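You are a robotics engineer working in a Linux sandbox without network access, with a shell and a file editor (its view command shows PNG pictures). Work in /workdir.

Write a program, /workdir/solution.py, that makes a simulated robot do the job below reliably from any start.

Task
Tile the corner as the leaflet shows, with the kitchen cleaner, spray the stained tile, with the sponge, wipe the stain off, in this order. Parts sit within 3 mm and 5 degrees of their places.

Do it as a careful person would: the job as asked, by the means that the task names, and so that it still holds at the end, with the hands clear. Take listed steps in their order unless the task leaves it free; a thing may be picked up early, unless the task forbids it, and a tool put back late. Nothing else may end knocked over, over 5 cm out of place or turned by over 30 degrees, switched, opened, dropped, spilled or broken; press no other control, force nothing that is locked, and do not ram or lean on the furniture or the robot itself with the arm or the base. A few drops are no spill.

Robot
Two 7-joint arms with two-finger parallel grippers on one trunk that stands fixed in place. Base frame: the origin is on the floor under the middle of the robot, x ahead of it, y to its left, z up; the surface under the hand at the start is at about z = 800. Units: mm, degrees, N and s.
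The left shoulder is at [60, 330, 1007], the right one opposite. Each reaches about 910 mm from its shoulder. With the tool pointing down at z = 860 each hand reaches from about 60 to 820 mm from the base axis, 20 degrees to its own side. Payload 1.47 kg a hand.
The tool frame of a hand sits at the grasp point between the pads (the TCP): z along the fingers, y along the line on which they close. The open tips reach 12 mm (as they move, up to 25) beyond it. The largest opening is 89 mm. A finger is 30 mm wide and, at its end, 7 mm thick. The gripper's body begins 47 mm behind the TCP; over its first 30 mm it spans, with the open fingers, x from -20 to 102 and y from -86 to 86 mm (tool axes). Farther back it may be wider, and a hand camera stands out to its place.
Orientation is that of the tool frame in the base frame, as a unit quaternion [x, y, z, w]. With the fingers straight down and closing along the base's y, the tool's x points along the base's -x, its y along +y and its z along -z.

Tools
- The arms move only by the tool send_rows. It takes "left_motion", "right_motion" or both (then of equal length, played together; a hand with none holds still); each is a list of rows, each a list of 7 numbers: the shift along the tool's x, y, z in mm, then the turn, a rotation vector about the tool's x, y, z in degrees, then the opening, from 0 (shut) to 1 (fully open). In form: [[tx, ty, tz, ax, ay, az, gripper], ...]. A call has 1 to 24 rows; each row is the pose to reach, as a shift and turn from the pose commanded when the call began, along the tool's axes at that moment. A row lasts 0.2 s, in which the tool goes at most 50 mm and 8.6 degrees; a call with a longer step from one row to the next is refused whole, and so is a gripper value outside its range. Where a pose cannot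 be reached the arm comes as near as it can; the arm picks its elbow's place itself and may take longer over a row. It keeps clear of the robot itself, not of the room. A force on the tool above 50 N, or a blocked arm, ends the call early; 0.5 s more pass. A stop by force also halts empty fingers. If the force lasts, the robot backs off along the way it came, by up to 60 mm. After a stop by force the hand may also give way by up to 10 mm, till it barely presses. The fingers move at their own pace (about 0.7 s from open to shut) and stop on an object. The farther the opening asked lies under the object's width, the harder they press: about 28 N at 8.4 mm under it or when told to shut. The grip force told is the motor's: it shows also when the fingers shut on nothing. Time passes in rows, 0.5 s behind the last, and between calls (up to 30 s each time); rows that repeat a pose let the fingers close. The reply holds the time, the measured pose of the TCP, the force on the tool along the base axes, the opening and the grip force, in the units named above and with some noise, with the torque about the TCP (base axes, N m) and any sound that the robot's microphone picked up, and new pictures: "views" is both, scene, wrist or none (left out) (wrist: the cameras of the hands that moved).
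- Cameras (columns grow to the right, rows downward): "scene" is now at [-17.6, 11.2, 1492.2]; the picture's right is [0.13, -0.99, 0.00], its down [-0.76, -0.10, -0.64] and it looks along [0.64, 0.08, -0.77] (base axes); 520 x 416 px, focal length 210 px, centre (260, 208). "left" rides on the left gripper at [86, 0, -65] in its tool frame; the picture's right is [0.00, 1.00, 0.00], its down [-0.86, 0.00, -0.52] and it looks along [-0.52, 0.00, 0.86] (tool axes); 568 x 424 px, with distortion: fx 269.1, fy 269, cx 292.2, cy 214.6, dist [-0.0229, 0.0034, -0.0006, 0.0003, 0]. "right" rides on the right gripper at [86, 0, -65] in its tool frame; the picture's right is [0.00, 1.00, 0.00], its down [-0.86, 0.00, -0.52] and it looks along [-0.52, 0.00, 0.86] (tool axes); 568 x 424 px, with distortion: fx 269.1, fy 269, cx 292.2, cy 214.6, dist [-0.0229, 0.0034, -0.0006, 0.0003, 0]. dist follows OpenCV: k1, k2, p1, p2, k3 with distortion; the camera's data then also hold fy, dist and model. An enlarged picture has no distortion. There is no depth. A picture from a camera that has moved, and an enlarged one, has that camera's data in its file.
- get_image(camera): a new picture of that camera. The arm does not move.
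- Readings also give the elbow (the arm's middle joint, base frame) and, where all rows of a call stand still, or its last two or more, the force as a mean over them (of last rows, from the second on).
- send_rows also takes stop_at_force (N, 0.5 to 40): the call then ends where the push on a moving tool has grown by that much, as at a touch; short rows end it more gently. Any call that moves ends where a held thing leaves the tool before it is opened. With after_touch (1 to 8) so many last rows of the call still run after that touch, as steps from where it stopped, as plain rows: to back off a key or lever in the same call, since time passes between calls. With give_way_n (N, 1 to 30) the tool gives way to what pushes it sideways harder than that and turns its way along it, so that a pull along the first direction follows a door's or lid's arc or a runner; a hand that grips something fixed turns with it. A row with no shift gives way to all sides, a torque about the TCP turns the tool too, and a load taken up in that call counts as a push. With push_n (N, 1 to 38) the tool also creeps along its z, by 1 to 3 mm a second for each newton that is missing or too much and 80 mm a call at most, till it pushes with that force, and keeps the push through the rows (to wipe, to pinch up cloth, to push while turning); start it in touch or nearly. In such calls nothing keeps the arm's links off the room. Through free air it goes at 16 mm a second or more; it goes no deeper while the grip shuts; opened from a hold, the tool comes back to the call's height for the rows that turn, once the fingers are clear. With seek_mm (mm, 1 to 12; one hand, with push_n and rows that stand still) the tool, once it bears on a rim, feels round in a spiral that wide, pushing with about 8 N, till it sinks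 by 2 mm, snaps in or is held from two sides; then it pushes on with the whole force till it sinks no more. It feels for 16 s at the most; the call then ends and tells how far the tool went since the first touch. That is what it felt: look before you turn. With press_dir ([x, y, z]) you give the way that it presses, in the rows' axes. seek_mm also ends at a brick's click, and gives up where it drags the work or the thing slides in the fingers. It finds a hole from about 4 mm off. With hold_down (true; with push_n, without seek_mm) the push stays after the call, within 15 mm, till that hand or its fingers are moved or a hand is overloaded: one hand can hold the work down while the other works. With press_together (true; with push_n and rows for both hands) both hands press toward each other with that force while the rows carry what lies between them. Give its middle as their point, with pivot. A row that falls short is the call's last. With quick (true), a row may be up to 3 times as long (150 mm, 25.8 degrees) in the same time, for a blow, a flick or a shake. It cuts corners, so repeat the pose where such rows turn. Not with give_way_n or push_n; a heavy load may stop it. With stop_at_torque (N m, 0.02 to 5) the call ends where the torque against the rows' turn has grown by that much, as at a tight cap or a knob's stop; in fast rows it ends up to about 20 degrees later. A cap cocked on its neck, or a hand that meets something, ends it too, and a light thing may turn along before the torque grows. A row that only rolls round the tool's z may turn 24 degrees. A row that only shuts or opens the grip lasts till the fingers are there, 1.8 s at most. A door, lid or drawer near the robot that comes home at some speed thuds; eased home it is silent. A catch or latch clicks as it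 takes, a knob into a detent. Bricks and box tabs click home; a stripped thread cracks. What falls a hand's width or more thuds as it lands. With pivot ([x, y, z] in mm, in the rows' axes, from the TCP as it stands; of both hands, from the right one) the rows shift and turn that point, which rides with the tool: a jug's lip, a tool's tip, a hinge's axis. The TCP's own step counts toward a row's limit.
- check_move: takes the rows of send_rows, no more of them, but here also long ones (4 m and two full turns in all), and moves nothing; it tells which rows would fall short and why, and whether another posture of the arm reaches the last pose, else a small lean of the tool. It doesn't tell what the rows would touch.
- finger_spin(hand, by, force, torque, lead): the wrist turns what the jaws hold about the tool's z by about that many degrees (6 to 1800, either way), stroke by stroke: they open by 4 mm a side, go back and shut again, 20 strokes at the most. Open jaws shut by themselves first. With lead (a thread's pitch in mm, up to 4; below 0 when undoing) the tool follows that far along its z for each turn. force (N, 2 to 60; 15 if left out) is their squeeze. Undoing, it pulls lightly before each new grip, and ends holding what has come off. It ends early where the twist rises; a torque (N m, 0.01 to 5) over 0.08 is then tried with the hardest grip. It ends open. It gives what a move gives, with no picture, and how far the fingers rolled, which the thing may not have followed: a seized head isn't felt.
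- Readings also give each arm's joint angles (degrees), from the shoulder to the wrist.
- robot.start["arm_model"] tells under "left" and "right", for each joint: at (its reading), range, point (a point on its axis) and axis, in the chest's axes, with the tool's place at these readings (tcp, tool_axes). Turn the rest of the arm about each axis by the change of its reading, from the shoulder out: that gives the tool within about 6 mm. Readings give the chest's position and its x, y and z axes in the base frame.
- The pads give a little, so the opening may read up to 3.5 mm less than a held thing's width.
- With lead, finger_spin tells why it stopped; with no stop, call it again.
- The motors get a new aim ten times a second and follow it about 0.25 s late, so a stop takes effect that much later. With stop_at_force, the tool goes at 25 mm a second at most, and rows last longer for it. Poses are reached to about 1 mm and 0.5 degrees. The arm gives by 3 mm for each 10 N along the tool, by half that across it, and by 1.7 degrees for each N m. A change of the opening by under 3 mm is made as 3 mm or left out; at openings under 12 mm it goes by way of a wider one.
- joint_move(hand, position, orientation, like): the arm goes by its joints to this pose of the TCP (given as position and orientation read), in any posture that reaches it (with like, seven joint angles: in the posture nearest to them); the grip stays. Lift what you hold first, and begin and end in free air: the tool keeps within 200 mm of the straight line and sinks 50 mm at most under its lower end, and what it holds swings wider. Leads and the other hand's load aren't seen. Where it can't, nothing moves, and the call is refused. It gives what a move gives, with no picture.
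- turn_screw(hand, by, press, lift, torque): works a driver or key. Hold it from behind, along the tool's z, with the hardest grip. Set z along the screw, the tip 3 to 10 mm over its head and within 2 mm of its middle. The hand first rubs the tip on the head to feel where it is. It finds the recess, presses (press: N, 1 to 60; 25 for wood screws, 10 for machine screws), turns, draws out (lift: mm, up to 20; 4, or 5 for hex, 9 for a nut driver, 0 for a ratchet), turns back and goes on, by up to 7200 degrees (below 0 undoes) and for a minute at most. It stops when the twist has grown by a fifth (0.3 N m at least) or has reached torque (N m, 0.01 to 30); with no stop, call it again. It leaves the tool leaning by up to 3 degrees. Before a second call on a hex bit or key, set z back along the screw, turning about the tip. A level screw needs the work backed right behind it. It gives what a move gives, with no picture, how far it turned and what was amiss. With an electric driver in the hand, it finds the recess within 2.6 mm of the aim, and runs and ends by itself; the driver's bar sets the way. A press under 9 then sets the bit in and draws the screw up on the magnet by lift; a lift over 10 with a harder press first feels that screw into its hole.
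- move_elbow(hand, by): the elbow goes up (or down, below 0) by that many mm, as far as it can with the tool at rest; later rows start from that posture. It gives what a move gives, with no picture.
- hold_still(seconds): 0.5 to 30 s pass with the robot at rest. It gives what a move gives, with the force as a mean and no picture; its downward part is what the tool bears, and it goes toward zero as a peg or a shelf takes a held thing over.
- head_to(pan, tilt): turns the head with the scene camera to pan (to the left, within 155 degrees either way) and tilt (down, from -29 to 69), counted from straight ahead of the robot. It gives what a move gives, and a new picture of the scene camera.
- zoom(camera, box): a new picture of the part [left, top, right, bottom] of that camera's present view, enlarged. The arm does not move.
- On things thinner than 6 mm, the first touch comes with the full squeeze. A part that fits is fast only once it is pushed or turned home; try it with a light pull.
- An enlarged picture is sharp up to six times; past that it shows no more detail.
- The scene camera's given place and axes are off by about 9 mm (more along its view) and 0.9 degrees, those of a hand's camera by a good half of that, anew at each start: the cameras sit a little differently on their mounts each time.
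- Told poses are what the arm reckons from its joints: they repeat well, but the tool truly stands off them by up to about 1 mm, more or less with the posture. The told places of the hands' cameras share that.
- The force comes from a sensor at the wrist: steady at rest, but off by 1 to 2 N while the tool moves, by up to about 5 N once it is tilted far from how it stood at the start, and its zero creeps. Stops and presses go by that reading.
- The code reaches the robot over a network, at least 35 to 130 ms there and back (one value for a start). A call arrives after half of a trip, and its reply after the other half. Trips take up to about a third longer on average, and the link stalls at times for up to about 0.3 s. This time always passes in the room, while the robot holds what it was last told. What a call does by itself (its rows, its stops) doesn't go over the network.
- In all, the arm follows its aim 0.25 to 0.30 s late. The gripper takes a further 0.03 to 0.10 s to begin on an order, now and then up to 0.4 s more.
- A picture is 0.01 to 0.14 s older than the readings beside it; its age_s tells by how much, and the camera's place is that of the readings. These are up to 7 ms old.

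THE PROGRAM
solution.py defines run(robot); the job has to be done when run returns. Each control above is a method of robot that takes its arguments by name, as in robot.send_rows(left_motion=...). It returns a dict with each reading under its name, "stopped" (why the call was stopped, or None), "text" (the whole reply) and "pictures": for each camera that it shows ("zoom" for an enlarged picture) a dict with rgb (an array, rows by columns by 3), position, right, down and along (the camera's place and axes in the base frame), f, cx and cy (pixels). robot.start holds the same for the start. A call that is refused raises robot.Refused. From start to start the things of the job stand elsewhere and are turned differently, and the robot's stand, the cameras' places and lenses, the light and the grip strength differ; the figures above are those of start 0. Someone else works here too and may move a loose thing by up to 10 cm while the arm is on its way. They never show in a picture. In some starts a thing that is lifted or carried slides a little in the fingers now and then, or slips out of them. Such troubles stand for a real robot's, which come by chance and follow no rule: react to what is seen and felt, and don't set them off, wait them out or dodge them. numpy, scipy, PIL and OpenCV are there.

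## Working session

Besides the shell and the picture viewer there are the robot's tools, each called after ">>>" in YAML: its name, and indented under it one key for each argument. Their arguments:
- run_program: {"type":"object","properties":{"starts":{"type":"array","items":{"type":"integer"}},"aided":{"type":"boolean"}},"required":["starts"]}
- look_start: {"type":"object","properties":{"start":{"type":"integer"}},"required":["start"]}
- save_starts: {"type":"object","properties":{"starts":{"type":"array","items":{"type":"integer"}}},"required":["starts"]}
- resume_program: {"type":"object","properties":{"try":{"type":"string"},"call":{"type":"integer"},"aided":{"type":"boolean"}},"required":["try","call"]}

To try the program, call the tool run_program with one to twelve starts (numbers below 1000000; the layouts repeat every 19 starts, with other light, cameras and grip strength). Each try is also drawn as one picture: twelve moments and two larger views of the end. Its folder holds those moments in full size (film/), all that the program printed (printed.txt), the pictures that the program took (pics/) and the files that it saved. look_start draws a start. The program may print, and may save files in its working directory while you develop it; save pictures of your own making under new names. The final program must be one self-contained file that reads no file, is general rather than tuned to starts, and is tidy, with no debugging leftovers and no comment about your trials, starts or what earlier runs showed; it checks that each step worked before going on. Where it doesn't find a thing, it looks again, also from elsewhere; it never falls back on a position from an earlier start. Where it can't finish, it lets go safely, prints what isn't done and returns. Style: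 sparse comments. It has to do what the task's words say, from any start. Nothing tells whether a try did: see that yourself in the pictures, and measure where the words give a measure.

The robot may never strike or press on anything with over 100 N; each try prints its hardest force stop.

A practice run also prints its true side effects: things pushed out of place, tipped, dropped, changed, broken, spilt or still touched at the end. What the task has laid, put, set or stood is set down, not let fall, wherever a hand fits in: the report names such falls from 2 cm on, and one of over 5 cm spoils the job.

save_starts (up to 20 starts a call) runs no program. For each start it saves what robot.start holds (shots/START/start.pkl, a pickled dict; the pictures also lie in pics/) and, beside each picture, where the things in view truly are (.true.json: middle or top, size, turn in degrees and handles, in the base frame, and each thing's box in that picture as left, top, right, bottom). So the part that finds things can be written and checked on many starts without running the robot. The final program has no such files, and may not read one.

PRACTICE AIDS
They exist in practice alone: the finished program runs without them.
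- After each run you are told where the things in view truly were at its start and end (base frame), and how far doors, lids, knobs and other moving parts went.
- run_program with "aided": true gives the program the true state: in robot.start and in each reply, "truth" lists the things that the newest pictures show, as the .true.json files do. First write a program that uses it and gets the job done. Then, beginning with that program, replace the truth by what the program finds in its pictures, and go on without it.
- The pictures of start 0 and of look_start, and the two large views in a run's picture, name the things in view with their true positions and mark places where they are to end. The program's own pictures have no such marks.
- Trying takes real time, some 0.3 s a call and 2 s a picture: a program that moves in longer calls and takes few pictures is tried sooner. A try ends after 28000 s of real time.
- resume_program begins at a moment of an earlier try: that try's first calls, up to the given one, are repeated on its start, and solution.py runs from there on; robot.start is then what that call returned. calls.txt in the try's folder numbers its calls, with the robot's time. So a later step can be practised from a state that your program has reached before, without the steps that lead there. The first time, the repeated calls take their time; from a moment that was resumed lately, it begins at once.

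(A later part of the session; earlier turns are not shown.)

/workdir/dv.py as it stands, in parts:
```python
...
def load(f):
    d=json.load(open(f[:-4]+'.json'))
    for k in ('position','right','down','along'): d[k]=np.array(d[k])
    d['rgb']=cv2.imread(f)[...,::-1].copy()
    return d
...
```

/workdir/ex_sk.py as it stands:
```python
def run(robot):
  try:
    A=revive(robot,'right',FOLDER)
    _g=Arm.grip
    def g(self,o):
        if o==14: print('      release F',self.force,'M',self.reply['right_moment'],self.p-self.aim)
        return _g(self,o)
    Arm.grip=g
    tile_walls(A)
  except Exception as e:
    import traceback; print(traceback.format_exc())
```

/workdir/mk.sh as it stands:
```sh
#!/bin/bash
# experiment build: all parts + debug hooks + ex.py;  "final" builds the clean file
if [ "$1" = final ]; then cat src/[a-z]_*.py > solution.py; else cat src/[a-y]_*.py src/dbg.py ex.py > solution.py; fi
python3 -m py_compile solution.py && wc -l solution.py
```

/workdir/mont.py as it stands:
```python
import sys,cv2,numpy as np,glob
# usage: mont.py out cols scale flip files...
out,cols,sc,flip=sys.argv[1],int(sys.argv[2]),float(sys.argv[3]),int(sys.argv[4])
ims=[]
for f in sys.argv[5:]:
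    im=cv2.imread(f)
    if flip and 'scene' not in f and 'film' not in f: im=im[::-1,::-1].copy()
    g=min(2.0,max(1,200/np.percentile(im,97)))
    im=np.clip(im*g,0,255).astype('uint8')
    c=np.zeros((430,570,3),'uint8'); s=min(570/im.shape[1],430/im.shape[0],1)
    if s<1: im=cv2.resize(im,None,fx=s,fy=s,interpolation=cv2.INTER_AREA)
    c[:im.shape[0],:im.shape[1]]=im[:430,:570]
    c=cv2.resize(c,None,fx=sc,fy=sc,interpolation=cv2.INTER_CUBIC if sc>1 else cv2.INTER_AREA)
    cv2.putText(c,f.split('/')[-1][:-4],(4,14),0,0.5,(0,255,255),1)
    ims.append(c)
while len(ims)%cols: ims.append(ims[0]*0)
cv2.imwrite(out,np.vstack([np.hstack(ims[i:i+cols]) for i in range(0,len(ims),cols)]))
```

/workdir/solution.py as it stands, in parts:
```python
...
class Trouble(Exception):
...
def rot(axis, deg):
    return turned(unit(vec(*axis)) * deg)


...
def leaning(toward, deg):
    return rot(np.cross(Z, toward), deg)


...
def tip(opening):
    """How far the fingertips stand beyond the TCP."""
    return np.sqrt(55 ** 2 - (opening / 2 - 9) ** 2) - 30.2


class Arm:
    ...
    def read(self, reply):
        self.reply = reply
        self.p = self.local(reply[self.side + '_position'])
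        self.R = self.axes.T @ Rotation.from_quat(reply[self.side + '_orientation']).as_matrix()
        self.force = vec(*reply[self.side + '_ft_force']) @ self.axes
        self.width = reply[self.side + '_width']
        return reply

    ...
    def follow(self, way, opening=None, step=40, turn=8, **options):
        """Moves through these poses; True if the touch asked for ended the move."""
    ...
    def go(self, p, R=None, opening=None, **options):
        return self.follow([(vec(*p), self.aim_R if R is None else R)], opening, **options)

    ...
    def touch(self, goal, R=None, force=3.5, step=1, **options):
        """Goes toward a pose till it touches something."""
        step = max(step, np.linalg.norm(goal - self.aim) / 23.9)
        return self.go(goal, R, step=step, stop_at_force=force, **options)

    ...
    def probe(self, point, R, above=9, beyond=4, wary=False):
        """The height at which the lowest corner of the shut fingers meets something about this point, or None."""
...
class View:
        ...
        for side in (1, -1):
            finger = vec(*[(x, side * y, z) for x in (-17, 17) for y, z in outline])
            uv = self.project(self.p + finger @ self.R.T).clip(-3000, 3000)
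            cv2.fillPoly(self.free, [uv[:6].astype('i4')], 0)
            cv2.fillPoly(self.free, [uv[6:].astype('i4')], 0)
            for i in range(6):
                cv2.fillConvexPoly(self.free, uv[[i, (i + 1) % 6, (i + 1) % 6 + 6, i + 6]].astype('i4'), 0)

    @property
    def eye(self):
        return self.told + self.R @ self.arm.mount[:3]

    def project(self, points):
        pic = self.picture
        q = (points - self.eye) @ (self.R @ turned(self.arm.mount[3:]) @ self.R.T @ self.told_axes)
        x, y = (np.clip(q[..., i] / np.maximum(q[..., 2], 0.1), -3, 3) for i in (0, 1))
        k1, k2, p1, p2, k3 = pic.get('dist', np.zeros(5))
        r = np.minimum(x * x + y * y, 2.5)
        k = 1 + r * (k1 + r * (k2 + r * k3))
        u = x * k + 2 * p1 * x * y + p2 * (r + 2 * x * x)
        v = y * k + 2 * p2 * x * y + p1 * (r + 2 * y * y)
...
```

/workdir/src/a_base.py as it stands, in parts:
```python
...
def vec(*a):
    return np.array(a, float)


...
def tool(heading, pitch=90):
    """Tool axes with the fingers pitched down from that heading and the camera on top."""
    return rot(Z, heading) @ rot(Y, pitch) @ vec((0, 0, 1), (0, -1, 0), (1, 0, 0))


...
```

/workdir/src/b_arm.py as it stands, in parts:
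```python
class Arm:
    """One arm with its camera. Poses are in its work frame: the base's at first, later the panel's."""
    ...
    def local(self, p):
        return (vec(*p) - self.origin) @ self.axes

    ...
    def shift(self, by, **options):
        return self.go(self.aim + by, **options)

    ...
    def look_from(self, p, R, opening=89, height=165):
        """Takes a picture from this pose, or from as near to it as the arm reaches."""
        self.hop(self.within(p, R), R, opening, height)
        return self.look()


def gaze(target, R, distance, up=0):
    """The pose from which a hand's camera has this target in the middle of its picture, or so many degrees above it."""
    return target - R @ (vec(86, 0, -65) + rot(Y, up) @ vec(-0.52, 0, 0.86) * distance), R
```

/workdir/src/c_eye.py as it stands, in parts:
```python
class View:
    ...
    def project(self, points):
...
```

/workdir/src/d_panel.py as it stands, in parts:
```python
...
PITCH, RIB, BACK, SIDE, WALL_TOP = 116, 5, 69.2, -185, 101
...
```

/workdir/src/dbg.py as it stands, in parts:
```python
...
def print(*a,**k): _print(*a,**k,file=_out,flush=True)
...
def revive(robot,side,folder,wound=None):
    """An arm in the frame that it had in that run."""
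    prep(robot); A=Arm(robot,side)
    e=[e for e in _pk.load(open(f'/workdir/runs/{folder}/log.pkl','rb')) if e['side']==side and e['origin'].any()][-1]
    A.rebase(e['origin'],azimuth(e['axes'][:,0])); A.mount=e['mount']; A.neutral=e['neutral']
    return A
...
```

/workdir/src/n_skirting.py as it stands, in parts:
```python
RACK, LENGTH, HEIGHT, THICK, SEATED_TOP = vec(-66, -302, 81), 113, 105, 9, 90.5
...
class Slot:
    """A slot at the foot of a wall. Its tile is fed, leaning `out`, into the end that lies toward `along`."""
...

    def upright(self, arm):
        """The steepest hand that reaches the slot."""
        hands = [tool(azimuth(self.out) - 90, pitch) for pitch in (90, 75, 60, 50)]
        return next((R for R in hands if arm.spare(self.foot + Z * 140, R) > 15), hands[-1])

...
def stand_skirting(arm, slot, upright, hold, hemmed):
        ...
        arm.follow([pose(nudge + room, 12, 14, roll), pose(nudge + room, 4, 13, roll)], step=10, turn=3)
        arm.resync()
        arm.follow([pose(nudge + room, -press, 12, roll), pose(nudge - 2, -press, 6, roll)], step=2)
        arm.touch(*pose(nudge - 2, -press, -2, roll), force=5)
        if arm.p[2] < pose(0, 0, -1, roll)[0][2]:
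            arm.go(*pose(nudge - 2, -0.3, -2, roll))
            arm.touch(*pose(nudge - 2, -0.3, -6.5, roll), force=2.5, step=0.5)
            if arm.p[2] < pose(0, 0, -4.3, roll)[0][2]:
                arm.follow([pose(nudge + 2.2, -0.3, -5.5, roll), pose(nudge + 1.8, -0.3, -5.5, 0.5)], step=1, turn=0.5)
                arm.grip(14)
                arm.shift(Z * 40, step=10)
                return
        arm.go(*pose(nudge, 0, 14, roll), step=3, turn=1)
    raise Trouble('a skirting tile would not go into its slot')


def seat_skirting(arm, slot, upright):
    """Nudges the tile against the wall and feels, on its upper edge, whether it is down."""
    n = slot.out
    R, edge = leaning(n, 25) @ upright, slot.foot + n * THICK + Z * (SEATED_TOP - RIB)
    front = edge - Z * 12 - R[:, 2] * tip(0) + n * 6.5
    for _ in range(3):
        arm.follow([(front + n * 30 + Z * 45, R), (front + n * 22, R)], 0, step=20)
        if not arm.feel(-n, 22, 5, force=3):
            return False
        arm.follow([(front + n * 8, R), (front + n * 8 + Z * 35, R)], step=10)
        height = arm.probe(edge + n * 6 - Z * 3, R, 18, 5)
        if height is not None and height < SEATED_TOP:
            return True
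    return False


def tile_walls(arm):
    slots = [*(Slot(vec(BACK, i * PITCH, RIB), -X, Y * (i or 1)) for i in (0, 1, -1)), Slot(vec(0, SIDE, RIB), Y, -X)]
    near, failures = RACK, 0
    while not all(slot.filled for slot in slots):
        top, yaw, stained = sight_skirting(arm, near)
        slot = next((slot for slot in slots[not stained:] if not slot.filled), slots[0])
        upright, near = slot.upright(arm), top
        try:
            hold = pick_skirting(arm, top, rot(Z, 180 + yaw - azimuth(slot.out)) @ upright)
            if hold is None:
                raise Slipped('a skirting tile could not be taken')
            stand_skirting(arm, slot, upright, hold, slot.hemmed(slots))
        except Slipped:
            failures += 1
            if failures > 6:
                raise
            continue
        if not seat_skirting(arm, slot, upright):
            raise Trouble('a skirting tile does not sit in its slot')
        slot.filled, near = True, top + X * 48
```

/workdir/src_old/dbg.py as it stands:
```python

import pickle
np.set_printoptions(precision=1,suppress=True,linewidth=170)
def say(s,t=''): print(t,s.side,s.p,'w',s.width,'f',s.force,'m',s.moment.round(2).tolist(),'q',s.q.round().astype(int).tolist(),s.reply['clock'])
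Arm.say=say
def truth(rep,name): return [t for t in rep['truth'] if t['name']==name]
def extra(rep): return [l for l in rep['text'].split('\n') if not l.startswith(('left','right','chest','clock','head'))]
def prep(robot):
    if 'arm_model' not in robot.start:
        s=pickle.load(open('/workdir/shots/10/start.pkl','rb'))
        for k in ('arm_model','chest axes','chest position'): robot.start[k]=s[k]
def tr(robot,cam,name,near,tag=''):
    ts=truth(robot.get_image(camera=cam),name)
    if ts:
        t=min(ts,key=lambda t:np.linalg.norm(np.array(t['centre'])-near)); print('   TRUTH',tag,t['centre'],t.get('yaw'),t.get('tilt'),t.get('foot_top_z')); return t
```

>>> resume_program:
  try: "045_start107"
  call: 282
  aided: true

```text
start 107: the program ran to its end; ended at 706 s after 108 calls; force stops 0; side effects: none; picture: runs/047_start107/film.png
truly, at the start (base frame, mm): white floor tile middle [285.0, 285.0, 824.0], turned 0.0 degrees; white floor tile middle [258.0, 155.0, 824.0], turned -90.0 degrees; white floor tile middle [258.0, -139.0, 824.0], turned -90.0 degrees; white floor tile middle [258.0, -286.0, 824.0], turned -90.0 degrees; grey floor tile middle [432.0, 265.0, 824.0], turned 0.0 degrees; grey floor tile middle [432.0, 335.0, 824.0], turned 0.0 degrees; grey floor tile middle [258.0, 8.0, 824.0], turned -90.0 degrees; skirting tile middle [479.0, -286.0, 863.0], turned -90.0 degrees; stained tile middle [335.0, -286.0, 863.0], turned -90.0 degrees; skirting tile middle [383.0, -286.0, 863.0], turned -90.0 degrees; skirting tile middle [431.0, -286.0, 863.0], turned -90.0 degrees; kitchen cleaner middle [778.0, -427.0, 935.0], turned -76.0 degrees; sponge middle [617.0, -307.0, 816.0]; corner panel middle [406.0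, 10.0, 873.0], turned -90.0 degrees; tiling board middle [355.0, -10.0, 816.0], turned -90.0 degrees; blue nozzle middle [728.0, 23.0, 1068.0], turned to 0.0 degrees (shut 0.0, open 90.0)
truly, at the end (base frame, mm): white floor tile middle [400.0, 102.0, 840.0], turned 180.0 degrees; white floor tile middle [400.0, 160.0, 840.0], turned 180.0 degrees; white floor tile middle [400.0, -71.0, 840.0], turned 0.0 degrees; white floor tile middle [400.0, -129.0, 840.0], turned 0.0 degrees; grey floor tile middle [400.0, 16.0, 840.0], turned -90.0 degrees; grey floor tile middle [439.0, 16.0, 840.0], turned -90.0 degrees; grey floor tile middle [362.0, 16.0, 840.0], turned -90.0 degrees; skirting tile middle [400.0, -161.0, 874.0], turned 180.0 degrees; stained tile middle [465.0, 16.0, 873.0], turned -90.0 degrees; skirting tile middle [465.0, 132.0, 873.0], turned -90.0 degrees; skirting tile middle [465.0, -100.0, 873.0], turned -90.0 degrees; kitchen cleaner middle [778.0, -427.0, 935.0], turned -76.0 degrees; sponge middle [617.0, -307.0, 816.0]; corner panel middle [406.0, 10.0, 873.0], turned -90.0 degrees; tiling board middle [355.0, -10.0, 816.0], turned -90.0 degrees; plastic tray middle [710.0, -90.0, 826.0], turned -90.0 degrees
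truly, parts that move: blue nozzle turns from 0 (shut) to 90 (open) degrees: 0 at the start, 0 to 0 on the way, 0 at the end; blue trigger turns from 0 (shut) to 30 (open) degrees: -0 at the start, -0 to -0 on the way, -0 at the end; kitchen cleaner trigger turns from 0 (shut) to 20 (open) degrees: -0 at the start, -0 to -0 on the way, -0 at the end
```

```bash
cd /workdir; grep -v "^ *spot\|stain \|sight" $(ls -d runs/*_start107|tail -1)/dbg.txt | sed 's/  */ /g' | cut -c1-150
```

```text
 pick_skirting [ -0.7 -0.4 117.5] w 9.2 q[24,-38,-13,155,-9,62,-72] t503.8
 feel True 0.1 touch False [ 0.3 0.2 -0.4] F[-1.8 -0.1 -2.1]
 touch False [ 0.8 -0.4 0.1] F[-0.3 0. -2.5]
 release F [-0.3 -0.4 -1.8] M [-0.08, 0.0, 0.0] [-0. -0.5 0.9]
 stand_skirting [69.2 0. 5. ] q[34,6,10,107,-7,62,-43] t528.8
 feel True -1.7 probe 87.71 for [54.2 0. 87.5]
 seat_skirting True
 pick_skirting [ 0.8 0.3 118.6] w 9.2 q[21,-26,-12,148,-6,58,-76] t557.5
 feel True -0.1 touch False [ 0.1 0.2 -0.2] F[-1.2 0.2 -2.7]
 touch False [ 0.8 0.1 -0.7] F[-0.6 0. -2.4]
 release F [-0.5 -2.3 -2.4] M [-0.2, -0.04, -0.02] [ 0.4 -0.7 0.1]
 stand_skirting [ 69.2 116. 5. ] q[40,24,15,83,-13,70,-32] t584.1
 feel True -1.3 probe 88.21 for [ 54.2 116. 87.5]
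 seat_skirting True
 pick_skirting [ 0.5 -0.1 117.1] w 9.2 q[15,-16,-8,140,-3,56,-81] t612.7
 feel True 0.0 touch False [-0.6 -0.1 0.2] F[-0.9 0. -2.6]
 touch True [-0.1 0.8 -0.4] F[-0.5 0.4 -1.8]
 release F [-1.1 0.8 -0.5] M [0.22, -0.07, -0.02] [-0.5 -0.1 0.9]
 stand_skirting [ 69.2 -116. 5. ] q[22,-9,9,124,-2,58,-58] t637.6
 feel True -1.5 probe 87.61 for [ 54.2 -116. 87.5]
 seat_skirting True
 pick_skirting [ -0.9 -1.2 117.9] w 9.2 q[23,-6,-17,130,-2,56,-82] t663.9
 feel True 0.0 touch False [-0.2 0.5 -0.1] F[-0.4 1. -2.2]
 touch False [ 0. 0.2 -0. ] F[-0.6 0.2 -2.4]
 release F [ 0.7 0.3 -3.1] M [0.01, -0.27, 0.01] [-0.1 0.6 0.2]
 stand_skirting [ 0. -185. 5.] q[20,-15,10,128,-4,70,31] t689.1
 feel True 0.9 probe 89.71 for [ 0. -170. 87.5]
 seat_skirting True
```

```bash
cd /workdir; ls runs/047_start107 runs/047_start107/film; cat > t.py <<'EOF'
import pickle,numpy as np,glob
np.set_printoptions(precision=1,suppress=True)
for f in sorted(glob.glob('runs/0[34]*/log.pkl')):
    try: L=pickle.load(open(f,'rb'))
    except Exception: continue
    last={}
    for e in L:
        if e['side']!='right' or not e['origin'].any(): continue
        for t in e['truth'] or []:
            p=(np.array(t['centre'])-e['origin'])@e['axes']
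            if ('skirt' in t['name'] or 'stained' in t['name']) and p[1]>-200: last[round(p[1]/58)]=(p,t.get('tilt'))
    if last: print(f[5:18],' '.join(f'{p} {t}' for k,(p,t) in sorted(last.items())))
EOF
python3 t.py; grep -h "for \[ *0\. *-170" runs/0[34]*/dbg.txt | sed 's/  */ /g'
```

```text
runs/047_start107:
calls.txt
dbg.txt
film
film.png
pics
printed.txt
solution.py

runs/047_start107/film:
00_0s.png
01_26s.png
02_64s.png
03_86s.png
04_123s.png
05_156s.png
06_228s.png
07_284s.png
08_395s.png
09_490s.png
10_644s.png
11_706s.png
033_start32/l [  64.7 -115.3   37.9] 0 [64.7 -0.3 37.9] 0
037_start55/l [65.3 -0.6 38.3] 0 [ 64.2 116.4  38.3] 0
041_start57/l [  -0.2 -180.    38.3] 0 [  64.9 -116.1   38.3] 0 [65.1 -0.1 38.3] 0 [ 65.3 115.9  38.3] 0
041_start58/l [  -0.5 -181.2   37.7] 0 [  64.7 -116.4   37.7] 0 [65.  -0.4 37.7] 0 [ 65.4 114.6  37.7] 0
041_start59/l [  -0.  -180.5   38. ] 0 [  65.  -115.6   38. ] 0 [65.2  0.4 38. ] 0 [ 65.4 115.4  38. ] 0
043_start76/l [  -0.7 -181.    37.7] 0 [  64.5 -116.3   37.7] 0 [65.   0.7 37.7] 0 [ 65.5 115.7  37.7] 0
043_start77/l [  -0.3 -179.9   38.7] 0 [  64.7 -114.9   38.7] 0 [64.7  1.1 38.7] 0 [ 64.7 117.1  38.7] 0
043_start78/l [   0.6 -181.5   37.3] 0 [  64.8 -116.7   37.3] 0 [65.2 -0.7 37.3] 0 [ 65.5 115.3  37.3] 0
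045_start103/ [64.9  0.2 38.1] 0 [ 65.  116.2  38.1] 0
045_start96/l [64.   1.2 37.7] 0 [ 63.7 117.2  37.7] 0
 feel True 0.9 probe 86.63 for [ 0. -170. 87.5]
 feel True -0.2 probe 86.48 for [ 0. -170. 87.5]
 feel True 1.1 probe 86.35 for [ 0. -170. 87.5]
 feel True 1.3 probe 86.69 for [ 0. -170. 87.5]
 feel True -1.1 probe 87.60 for [ 0. -170. 87.5]
 feel True 1.3 probe 86.44 for [ 0. -170. 87.5]
 feel True 0.9 probe 89.71 for [ 0. -170. 87.5]
```

```bash
cd /workdir; cat > ex.py <<'EOF'
from PIL import Image
def run(robot):
  try:
    A=revive(robot,'right','045_start107')
    A.shift(Z*60)
    for i,(t,h,pi,d) in enumerate([((0,-180,90),180,80,200),((-56,-180,50),-20,60,220)]):
        t=vec(*t)
        v=A.look_from(*gaze(t,tool(h,pi),d))
        u,w=v.project(t); b=[int(u-120),int(w-90),int(u+120),int(w+90)]
        Image.fromarray(robot.zoom(camera='right',box=b)['pictures']['zoom']['rgb']).save(f'z{i}.png')
        print([ (t['name'],A.local(t['centre']),t.get('tilt'),t.get('yaw'),t.get('foot_top_z')) for t in TRUTH[0] if 'skirt' in t['name']])
  except Exception as e:
    import traceback; print(traceback.format_exc())
EOF
./mk.sh; tail -2 runs/047_start107/calls.txt
```

```text
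1278 solution.py
389 705.1 s send_rows
390 706.0 s send_rows
```

>>> resume_program:
  try: "047_start107"
  call: 390
  aided: true

```text
start 107: the program ran to its end; ended at 721 s after 9 calls; force stops 0; side effects: none; picture: runs/048_start107/film.png
truly, at the start (base frame, mm): white floor tile middle [285.0, 285.0, 824.0], turned 0.0 degrees; white floor tile middle [258.0, 155.0, 824.0], turned -90.0 degrees; white floor tile middle [258.0, -139.0, 824.0], turned -90.0 degrees; white floor tile middle [258.0, -286.0, 824.0], turned -90.0 degrees; grey floor tile middle [432.0, 265.0, 824.0], turned 0.0 degrees; grey floor tile middle [432.0, 335.0, 824.0], turned 0.0 degrees; grey floor tile middle [258.0, 8.0, 824.0], turned -90.0 degrees; skirting tile middle [479.0, -286.0, 863.0], turned -90.0 degrees; stained tile middle [335.0, -286.0, 863.0], turned -90.0 degrees; skirting tile middle [383.0, -286.0, 863.0], turned -90.0 degrees; skirting tile middle [431.0, -286.0, 863.0], turned -90.0 degrees; kitchen cleaner middle [778.0, -427.0, 935.0], turned -76.0 degrees; sponge middle [617.0, -307.0, 816.0]; corner panel middle [406.0, 10.0, 873.0], turned -90.0 degrees; tiling board middle [355.0, -10.0, 816.0], turned -90.0 degrees; blue nozzle middle [728.0, 23.0, 1068.0], turned to 0.0 degrees (shut 0.0, open 90.0)
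truly, at the end (base frame, mm): white floor tile middle [400.0, 102.0, 840.0], turned 180.0 degrees; white floor tile middle [400.0, 160.0, 840.0], turned 180.0 degrees; white floor tile middle [400.0, -71.0, 840.0], turned 0.0 degrees; white floor tile middle [400.0, -129.0, 840.0], turned 0.0 degrees; grey floor tile middle [400.0, 16.0, 840.0], turned -90.0 degrees; grey floor tile middle [439.0, 16.0, 840.0], turned -90.0 degrees; grey floor tile middle [362.0, 16.0, 840.0], turned -90.0 degrees; skirting tile middle [400.0, -161.0, 874.0], turned 180.0 degrees; stained tile middle [465.0, 16.0, 873.0], turned -90.0 degrees; skirting tile middle [465.0, 132.0, 873.0], turned -90.0 degrees; skirting tile middle [465.0, -100.0, 873.0], turned -90.0 degrees; kitchen cleaner middle [778.0, -427.0, 935.0], turned -76.0 degrees; sponge middle [617.0, -307.0, 816.0]; tiling board middle [355.0, -10.0, 816.0], turned -90.0 degrees; corner panel middle [406.0, 10.0, 873.0], turned -90.0 degrees; spray head middle [721.0, -28.0, 945.0], turned -97.0 degrees
truly, parts that move: blue nozzle turns from 0 (shut) to 90 (open) degrees: 0 at the start, 0 to 0 on the way, 0 at the end; blue trigger turns from 0 (shut) to 30 (open) degrees: -0 at the start, -0 to -0 on the way, -0 at the end; kitchen cleaner trigger turns from 0 (shut) to 20 (open) degrees: -0 at the start, -0 to -0 on the way, -0 at the end
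```

```bash
cd /workdir; r=$(ls -d runs/*_start107|tail -1); cat $r/dbg.txt | cut -c1-400; python3 mont.py v/a.png 2 1 0 $r/z0.png $r/z1.png
```

```text
[('skirting tile', array([  -0.8, -177.8,   38.5]), 4, 180.0, [821.0, 926.0]), ('skirting tile', array([ 64.9, 115. ,  37.5]), 0, -90.0, [821.0, 926.0]), ('skirting tile', array([  64.4, -117. ,   37.5]), 0, -90.0, [821.0, 926.0])]
[('skirting tile', array([  -0.8, -177.8,   38.5]), 4, 180.0, [821.0, 926.0]), ('skirting tile', array([ 64.9, 115. ,  37.5]), 0, -90.0, [821.0, 926.0]), ('skirting tile', array([  64.4, -117. ,   37.5]), 0, -90.0, [821.0, 926.0])]
```

View /workdir/v/a.png

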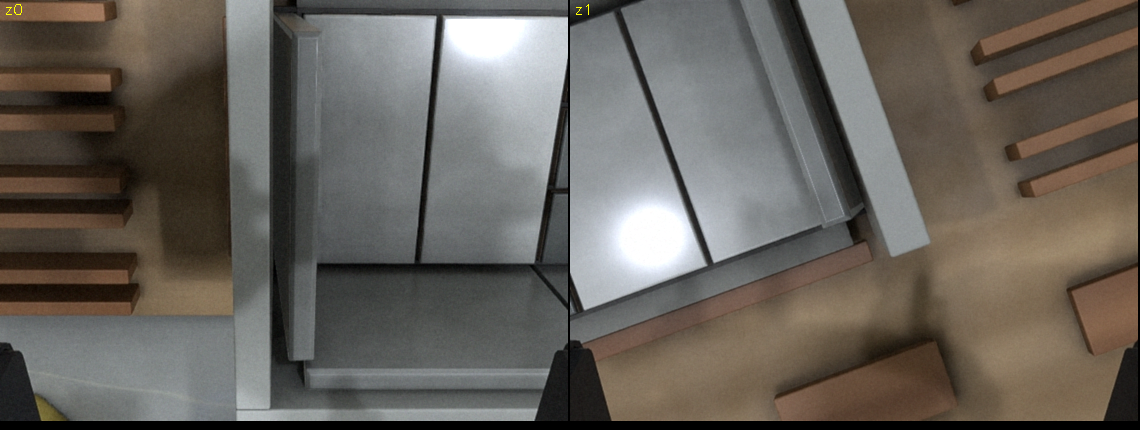

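```bash
cd /workdir; tail -12 runs/047_start107/calls.txt | tr '\n' ';'; cat > ex.py <<'EOF'
def run(robot):
  try:
    A=revive(robot,'right','045_start107')
    def show():
        for cam in ('right','scene'):
            ts=[t for t in robot.get_image(camera=cam).get('truth') or [] if 'skirt' in t['name'] and A.local(t['centre'])[1]<-170]
            if ts: return print('     ',A.p,A.force,[(A.local(t['centre']),t.get('tilt')) for t in ts])
        print('     ',A.p,'unseen')
    f=Arm.follow
    def g(self,*a,**k):
        r=f(self,*a,**k); show(); return r
    Arm.follow=g; show()
    slot=Slot(vec(0, SIDE, RIB), Y, -X)
    seat_skirting(A,slot,slot.upright(A))
  except Exception as e:
    import traceback; print(traceback.format_exc())
EOF
./mk.sh
```

```text
379 683.8 s send_rows;380 686.8 s send_rows;381 687.8 s send_rows;382 689.1 s send_rows;383 690.9 s send_rows;384 696.1 s send_rows;385 697.7 s send_rows;386 698.4 s send_rows;387 702.5 s send_rows;388 703.8 s send_rows;389 705.1 s send_rows;390 706.0 s send_rows;1281 solution.py
```

>>> resume_program:
  try: "047_start107"
  call: 382
  aided: true

```text
start 107: the program ran to its end; ended at 704 s after 13 calls; force stops 0; side effects: none; picture: runs/049_start107/film.png
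truly, at the start (base frame, mm): white floor tile middle [285.0, 285.0, 824.0], turned 0.0 degrees; white floor tile middle [258.0, 155.0, 824.0], turned -90.0 degrees; white floor tile middle [258.0, -139.0, 824.0], turned -90.0 degrees; white floor tile middle [258.0, -286.0, 824.0], turned -90.0 degrees; grey floor tile middle [432.0, 265.0, 824.0], turned 0.0 degrees; grey floor tile middle [432.0, 335.0, 824.0], turned 0.0 degrees; grey floor tile middle [258.0, 8.0, 824.0], turned -90.0 degrees; skirting tile middle [479.0, -286.0, 863.0], turned -90.0 degrees; stained tile middle [335.0, -286.0, 863.0], turned -90.0 degrees; skirting tile middle [383.0, -286.0, 863.0], turned -90.0 degrees; skirting tile middle [431.0, -286.0, 863.0], turned -90.0 degrees; kitchen cleaner middle [778.0, -427.0, 935.0], turned -76.0 degrees; sponge middle [617.0, -307.0, 816.0]; corner panel middle [406.0, 10.0, 873.0], turned -90.0 degrees; tiling board middle [355.0, -10.0, 816.0], turned -90.0 degrees; blue nozzle middle [728.0, 23.0, 1068.0], turned to 0.0 degrees (shut 0.0, open 90.0)
truly, at the end (base frame, mm): white floor tile middle [400.0, 102.0, 840.0], turned 180.0 degrees; white floor tile middle [400.0, 160.0, 840.0], turned 180.0 degrees; white floor tile middle [400.0, -71.0, 840.0], turned 0.0 degrees; white floor tile middle [400.0, -129.0, 840.0], turned 0.0 degrees; grey floor tile middle [400.0, 16.0, 840.0], turned -90.0 degrees; grey floor tile middle [439.0, 16.0, 840.0], turned -90.0 degrees; grey floor tile middle [362.0, 16.0, 840.0], turned -90.0 degrees; skirting tile middle [400.0, -165.0, 873.0], turned 180.0 degrees; stained tile middle [465.0, 16.0, 873.0], turned -90.0 degrees; skirting tile middle [465.0, 132.0, 873.0], turned -90.0 degrees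; skirting tile middle [465.0, -100.0, 873.0], turned -90.0 degrees; kitchen cleaner middle [778.0, -427.0, 935.0], turned -76.0 degrees; sponge middle [617.0, -307.0, 816.0]; corner panel middle [406.0, 10.0, 873.0], turned -90.0 degrees; tiling board middle [355.0, -10.0, 816.0], turned -90.0 degrees; plastic tray middle [710.0, -90.0, 826.0], turned -90.0 degrees
truly, parts that move: blue nozzle turns from 0 (shut) to 90 (open) degrees: 0 at the start, 0 to 0 on the way, 0 at the end; blue trigger turns from 0 (shut) to 30 (open) degrees: -0 at the start, -0 to -0 on the way, -0 at the end; kitchen cleaner trigger turns from 0 (shut) to 20 (open) degrees: -0 at the start, -0 to -0 on the way, -0 at the end
```

```bash
cd /workdir; r=$(ls -d runs/*_start107|tail -1); cat $r/dbg.txt | sed 's/  */ /g;s/array//' | cut -c1-200
```

```text
 [ -1.8 -167.6 156.4] [-0.4 0.1 0. ] [(([ -0.8, -181.8, 37.5]), 0)]
 [ 0.3 -137.7 99.7] [-0.6 0.2 0.2] [(([ -0.8, -181.8, 37.5]), 0)]
 [ -0.2 -158.8 100.4] [-0.5 0.3 0.5] [(([ -0.8, -181.8, 37.5]), 0)]
 feel True -0.5 [ 0.1 -151.1 135.4] [-0.5 -0.1 -0.1] [(([ -0.8, -181.8, 37.5]), 0)]
 [ 0.3 -165.7 129.7] [-0.4 0.1 0.2] [(([ -0.8, -181.8, 37.5]), 0)]
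 [ -0. -165.9 112.5] [-0.6 -0.1 0.5] [(([ -0.8, -181.8, 37.5]), 0)]
 [ -0.1 -165.8 129.9] [-0.2 0. -0.2] [(([ -0.8, -181.8, 37.5]), 0)]
 probe 87.31 for [ 0. -170. 87.5]
 seat_skirting True
```

```bash
cd /workdir; python3 - <<'EOF'
s=open('src/n_skirting.py').read()
a=s.index('def seat_skirting'); b=s.index('def tile_walls')
s=s[:a]+'''def right_skirting(arm, slot):
    """Brings the shut fingers close to the tile's glaze, so that it tips back if it leans out."""
    n = slot.out
    R = leaning(n, 25) @ slot.upright(arm)
    front = slot.edge + n * 9 - Z * 12 - R[:, 2] * tip(0)
    arm.follow([(front + n * 20 + Z * 45, R), (front + n * 20, R)], 0, step=20)
    arm.touch(front, step=2)
    arm.go(front + n * 4, step=1)
    arm.go(front + n * 15 + Z * 60, step=15)


def seat_skirting(arm, slot):
    """Feels whether the tile is down, and drags it off a divider that it rests on; False if the slot is empty."""
    R, u, edge = leaning(slot.out, 25) @ slot.upright(arm), slot.along, slot.edge + slot.out * 6
    for attempt in range(6):
        height = arm.probe(edge, R, 22, 8)
        if height is None:
            return False
        if height < SEATED_TOP + 2.5:
            right_skirting(arm, slot)
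            return True
        ahead, behind = (arm.probe(edge + way * 30, R, 25, 8) or 0 for way in (u, -u))
        downhill = u * np.sign(behind - ahead + rot(Z, 120 * attempt)[1, 0])
        arm.shift((u - downhill) * 30)
        if arm.touch(arm.aim - Z * 30):
            arm.follow([(arm.aim, R)] * 5 + [(arm.aim + downhill * 8, R)], step=0.5, push_n=6)
        arm.shift(Z * 40, step=5)
    raise Trouble('a skirting tile would not sink into its slot')


'''+s[b:]
s=s.replace('''    def upright(self, arm):''','''    @property
    def edge(self):
        return self.foot + self.out * THICK + Z * (SEATED_TOP - RIB)

    def upright(self, arm):''')
s=s.replace('seat_skirting(arm, slot, upright)','seat_skirting(arm, slot)')
open('src/n_skirting.py','w').write(s)
EOF
cp ex_sk.py ex.py; echo "FOLDER='045_start107'" >> ex.py; ./mk.sh; sed -i 's/pose(nudge + 2.2, -0.3, -5.5, roll), pose(nudge + 1.8, -0.3, -5.5, 0.5)/pose(nudge - 2.2, -0.3, -4, roll), pose(nudge - 2.2, -0.3, -4, 1)/' solution.py; grep -c "nudge - 2.2" solution.py
```

```text
1295 solution.py
1
```

>>> resume_program:
  try: "045_start107"
  call: 282
  aided: true

```text
start 107: the program ran to its end; ended at 927 s after 215 calls; force stops 0; side effects: none; picture: runs/050_start107/film.png
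truly, at the start (base frame, mm): white floor tile middle [285.0, 285.0, 824.0], turned 0.0 degrees; white floor tile middle [258.0, 155.0, 824.0], turned -90.0 degrees; white floor tile middle [258.0, -139.0, 824.0], turned -90.0 degrees; white floor tile middle [258.0, -286.0, 824.0], turned -90.0 degrees; grey floor tile middle [432.0, 265.0, 824.0], turned 0.0 degrees; grey floor tile middle [432.0, 335.0, 824.0], turned 0.0 degrees; grey floor tile middle [258.0, 8.0, 824.0], turned -90.0 degrees; skirting tile middle [479.0, -286.0, 863.0], turned -90.0 degrees; stained tile middle [335.0, -286.0, 863.0], turned -90.0 degrees; skirting tile middle [383.0, -286.0, 863.0], turned -90.0 degrees; skirting tile middle [431.0, -286.0, 863.0], turned -90.0 degrees; kitchen cleaner middle [778.0, -427.0, 935.0], turned -76.0 degrees; sponge middle [617.0, -307.0, 816.0]; corner panel middle [406.0, 10.0, 873.0], turned -90.0 degrees; tiling board middle [355.0, -10.0, 816.0], turned -90.0 degrees; blue nozzle middle [728.0, 23.0, 1068.0], turned to 0.0 degrees (shut 0.0, open 90.0)
truly, at the end (base frame, mm): white floor tile middle [400.0, 103.0, 840.0], turned -180.0 degrees; white floor tile middle [400.0, 161.0, 840.0], turned -180.0 degrees; white floor tile middle [400.0, -71.0, 840.0], turned 0.0 degrees; white floor tile middle [400.0, -129.0, 840.0], turned 0.0 degrees; grey floor tile middle [400.0, 17.0, 840.0], turned -90.0 degrees; grey floor tile middle [439.0, 17.0, 840.0], turned -90.0 degrees; grey floor tile middle [362.0, 16.0, 840.0], turned -90.0 degrees; skirting tile middle [400.0, -164.0, 873.0], turned -180.0 degrees; stained tile middle [465.0, 17.0, 873.0], turned -90.0 degrees; skirting tile middle [465.0, 133.0, 873.0], turned -90.0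 degrees; skirting tile middle [465.0, -100.0, 873.0], turned -90.0 degrees; kitchen cleaner middle [778.0, -427.0, 935.0], turned -76.0 degrees; sponge middle [617.0, -307.0, 816.0]; corner panel middle [406.0, 11.0, 873.0], turned -90.0 degrees; tiling board middle [355.0, -10.0, 816.0], turned -90.0 degrees; spray head middle [721.0, -28.0, 945.0], turned -97.0 degrees
truly, parts that move: blue nozzle turns from 0 (shut) to 90 (open) degrees: 0 at the start, 0 to 0 on the way, 0 at the end; blue trigger turns from 0 (shut) to 30 (open) degrees: -0 at the start, -0 to -0 on the way, -0 at the end; kitchen cleaner trigger turns from 0 (shut) to 20 (open) degrees: -0 at the start, -0 to -0 on the way, -0 at the end
```

```bash
cd /workdir; grep -v "^ *spot\|stain \|sight\|touch\|pick" $(ls -d runs/*_start107|tail -1)/dbg.txt | sed 's/  */ /g' | cut -c1-150
```

```text
 release F [-0.4 0. -2.6] M [0.01, -0.04, 0.0] [-0.6 -0.2 0.1]
 stand_skirting [69.2 0. 5. ] q[34,6,10,107,-8,64,-43] t527.9
 probe 97.11 for [54.2 0. 90.5]
 probe 93.41 for [54.2 30. 90.5]
 probe 101.11 for [ 54.2 -30. 90.5]
 probe 97.31 for [54.2 0. 90.5]
 probe 93.61 for [54.2 30. 90.5]
 probe 100.81 for [ 54.2 -30. 90.5]
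 probe 97.21 for [54.2 0. 90.5]
 probe 93.51 for [54.2 30. 90.5]
 probe 101.11 for [ 54.2 -30. 90.5]
 probe 96.71 for [54.2 0. 90.5]
 probe 87.81 for [54.2 30. 90.5]
 probe 88.01 for [ 54.2 -30. 90.5]
 probe 87.71 for [54.2 0. 90.5]
 seat_skirting True
 release F [-0.6 0.6 -3. ] M [0.04, -0.08, -0.01] [ 0.7 0.3 -0.4]
 stand_skirting [ 69.2 116. 5. ] q[41,24,15,83,-13,71,-32] t735.5
 probe 99.31 for [ 54.2 116. 90.5]
 probe 95.41 for [ 54.2 146. 90.5]
 probe 103.01 for [54.2 86. 90.5]
 probe 87.81 for [ 54.2 116. 90.5]
 seat_skirting True
 release F [-0.7 -0.9 -2.4] M [-0.07, -0.09, -0.02] [-0.3 -0.2 0.3]
 stand_skirting [ 69.2 -116. 5. ] q[26,-9,5,124,-2,59,-58] t823.7
 probe 99.51 for [ 54.2 -116. 90.5]
 probe 95.31 for [ 54.2 -146. 90.5]
 probe 103.31 for [ 54.2 -86. 90.5]
 probe 87.91 for [ 54.2 -116. 90.5]
 seat_skirting True
 release F [-1.8 -1.2 -2.1] M [-0.17, -0.04, 0.09] [-0. 0.2 -0.4]
 stand_skirting [ 0. -185. 5.] q[28,-14,3,127,-6,70,33] t912.3
 probe 86.51 for [ 0. -170. 90.5]
 seat_skirting True
```

```bash
cd /workdir; sed -i 's/\[(arm.aim + downhill \* 8, R)\], step=0.5, push_n=6/[(arm.aim + downhill * 34, R)], step=2, push_n=7/' src/n_skirting.py; tail -12 runs/045_start95/dbg.txt | sed 's/  */ /g' | cut -c1-220; tail -8 runs/045_start95/calls.txt; grep -l "left the tool\|lost what" runs/*/dbg.txt
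```

```text
 probe 9.39 for [-38.7 0. 10. ]
 probe 9.09 for [-38.7 -42. 10. ]
 probe 9.19 for [-50.4 0. 10. ]
 seat_tile True
 tile_floor [-38.7 -0. -0. ] ======
 spot_standing ([ -70.4 -301.7 26. ] R)
 stain 180
 sight_skirting ([ -65.9 -301.7 81. ] -0.08 True)
 pick_skirting [ 0.4 0.5 117.4] w 9.2 q[10,-26,23,146,11,58,-64] t572.0
 stand_skirting RAISED Slipped('the right hand lost what it held') [ -66.1 -302. 124.2] q [11, -28, 22, 143, 11, 64, -65] 573.7
 sight_skirting RAISED Slipped('the right hand lost what it held') [ -66.3 -302.1 139.7] q [11, -29, 21, 141, 11, 66, -65] 574.4
 [('run', 1274), ('tile_walls', 914), ('sight_skirting', 838), ('look_from', 226), ('hop', 177), ('follow', 156)]
305 564.8 s send_rows
306 564.9 s get_image
307 568.1 s send_rows
308 568.9 s send_rows
309 571.0 s send_rows
310 572.0 s send_rows
311 573.7 s send_rows
312 574.4 s send_rows
runs/034_start40/dbg.txt
runs/036_start40/dbg.txt
runs/045_start95/dbg.txt
```

```bash
cd /workdir; cat > ex.py <<'EOF'
def run(robot):
    A=revive(robot,'right','045_start95'); A.opening=0
    def show(r): print(r['clock'],A.p,A.force,A.width,r['right_finger_force'],r['stopped'],[(A.local(t['centre']),t.get('tilt')) for t in robot.get_image(camera='right').get('truth') if 'stained' in t['name']])
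    for i in range(3):
        try: A.shift(Z*30,step=12)
        except Trouble as e: print(e)
        show(A.reply)
    print(A.reply['text'])
EOF
./mk.sh
```

```text
1291 solution.py
```

>>> resume_program:
  try: "045_start95"
  call: 310
  aided: true

```text
start 95: the program ran to its end; ended at 576 s after 6 calls; force stops 0; side effects: none; picture: runs/051_start95/film.png
truly, at the start (base frame, mm): white floor tile middle [285.0, 435.0, 824.0], turned 0.0 degrees; white floor tile middle [258.0, 305.0, 824.0], turned -90.0 degrees; white floor tile middle [258.0, 11.0, 824.0], turned -90.0 degrees; white floor tile middle [258.0, -136.0, 824.0], turned -90.0 degrees; grey floor tile middle [432.0, 415.0, 824.0], turned 0.0 degrees; grey floor tile middle [432.0, 485.0, 824.0], turned 0.0 degrees; grey floor tile middle [258.0, 158.0, 824.0], turned -90.0 degrees; skirting tile middle [479.0, -136.0, 863.0], turned -90.0 degrees; stained tile middle [335.0, -136.0, 863.0], turned -90.0 degrees; skirting tile middle [383.0, -136.0, 863.0], turned -90.0 degrees; skirting tile middle [431.0, -136.0, 863.0], turned -90.0 degrees; kitchen cleaner middle [779.0, -246.0, 935.0], turned -78.0 degrees; sponge middle [586.0, -158.0, 816.0]; corner panel middle [406.0, 160.0, 873.0], turned -90.0 degrees; tiling board middle [355.0, 140.0, 816.0], turned -90.0 degrees; spray head middle [721.0, 122.0, 945.0], turned -97.0 degrees
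truly, at the end (base frame, mm): white floor tile middle [401.0, 253.0, 840.0], turned 180.0 degrees; white floor tile middle [400.0, 311.0, 840.0], turned 180.0 degrees; white floor tile middle [400.0, 79.0, 840.0], turned 0.0 degrees; white floor tile middle [400.0, 21.0, 840.0], turned 0.0 degrees; grey floor tile middle [400.0, 166.0, 840.0], turned -90.0 degrees; grey floor tile middle [439.0, 166.0, 840.0], turned -90.0 degrees; grey floor tile middle [362.0, 166.0, 840.0], turned -90.0 degrees; skirting tile middle [479.0, -136.0, 863.0], turned -90.0 degrees; stained tile middle [335.0, -139.0, 863.0], turned -90.0 degrees; skirting tile middle [383.0, -136.0, 863.0], turned -90.0 degrees; skirting tile middle [431.0, -136.0, 863.0], turned -90.0 degrees; kitchen cleaner middle [779.0, -246.0, 935.0], turned -78.0 degrees; sponge middle [586.0, -158.0, 816.0]; tiling board middle [355.0, 140.0, 816.0], turned -90.0 degrees; corner panel middle [406.0, 160.0, 873.0], turned -90.0 degrees; tiling leaflet middle [419.0, -475.0, 933.0], turned -110.0 degrees
truly, parts that move: left double base unit door turns from 0 (shut) to 108 (open) degrees: 0 at the start, 0 to 0 on the way, 0 at the end
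```

```bash
cd /workdir; cat $(ls -d runs/*_start95|tail -1)/dbg.txt | sed 's/  */ /g' | cut -c1-300
```

```text
the right hand lost what it held
573.7 [ -66.2 -302.4 124.1] [0.4 0.2 0.2] 0.0 16.7 stopped in row 3 (right hand): the held thing left the tool; the commanded pose is now the measured one [(array([ -66.9, -304.2, 28.2]), 0)]
the right hand lost what it held
574.5 [ -66.9 -302.5 131.6] [0.3 0.2 0. ] 0.0 16.6 stopped in row 1 (right hand): the held thing left the tool; the commanded pose is now the measured one [(array([ -66.9, -304.2, 28.2]), 0)]
575.9 [ -67. -302.5 162.1] [0.3 0.6 0.2] 0.0 17.5 None [(array([ -66.9, -304.2, 28.2]), 0)]
clock: 575.9
left_position: [298.9, 450.8, 1199.1]
left_orientation: [0.707, -0.707, 0.001, 0.001]
left_ft_force: [0.6, 0.3, -0.5]
left_moment: [-0.05, 0.09, -0.01]
left_width: 88.4
left_finger_force: 0.0
left_joint angles: [26.8, -41.7, -26.7, 106.9, -18.5, 110.5, -90.5]
left_elbow: [-72.0, 423.0, 1257.1]
right_position: [334.9, -137.3, 996.9]
right_orientation: [0.706, 0.708, 0.001, 0.003]
right_ft_force: [0.3, 0.6, 0.2]
right_moment: [-0.09, 0.05, -0.01]
right_width: 0.0
right_finger_force: 17.5
right_joint angles: [10.9, -29.6, 20.5, 137.9, 10.3, 70.3, -64.7]
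right_elbow: [-44.0, -331.1, 1286.2]
right joints allow a turn about the tool's z of: [300.0, -120.0]
chest position: [-0.2, 0.0, 1007.0]
chest axes: [[1.0, 0.0, 0.0], [0.0, 1.0, 0.0], [0.0, 0.0, 1.0]]
```

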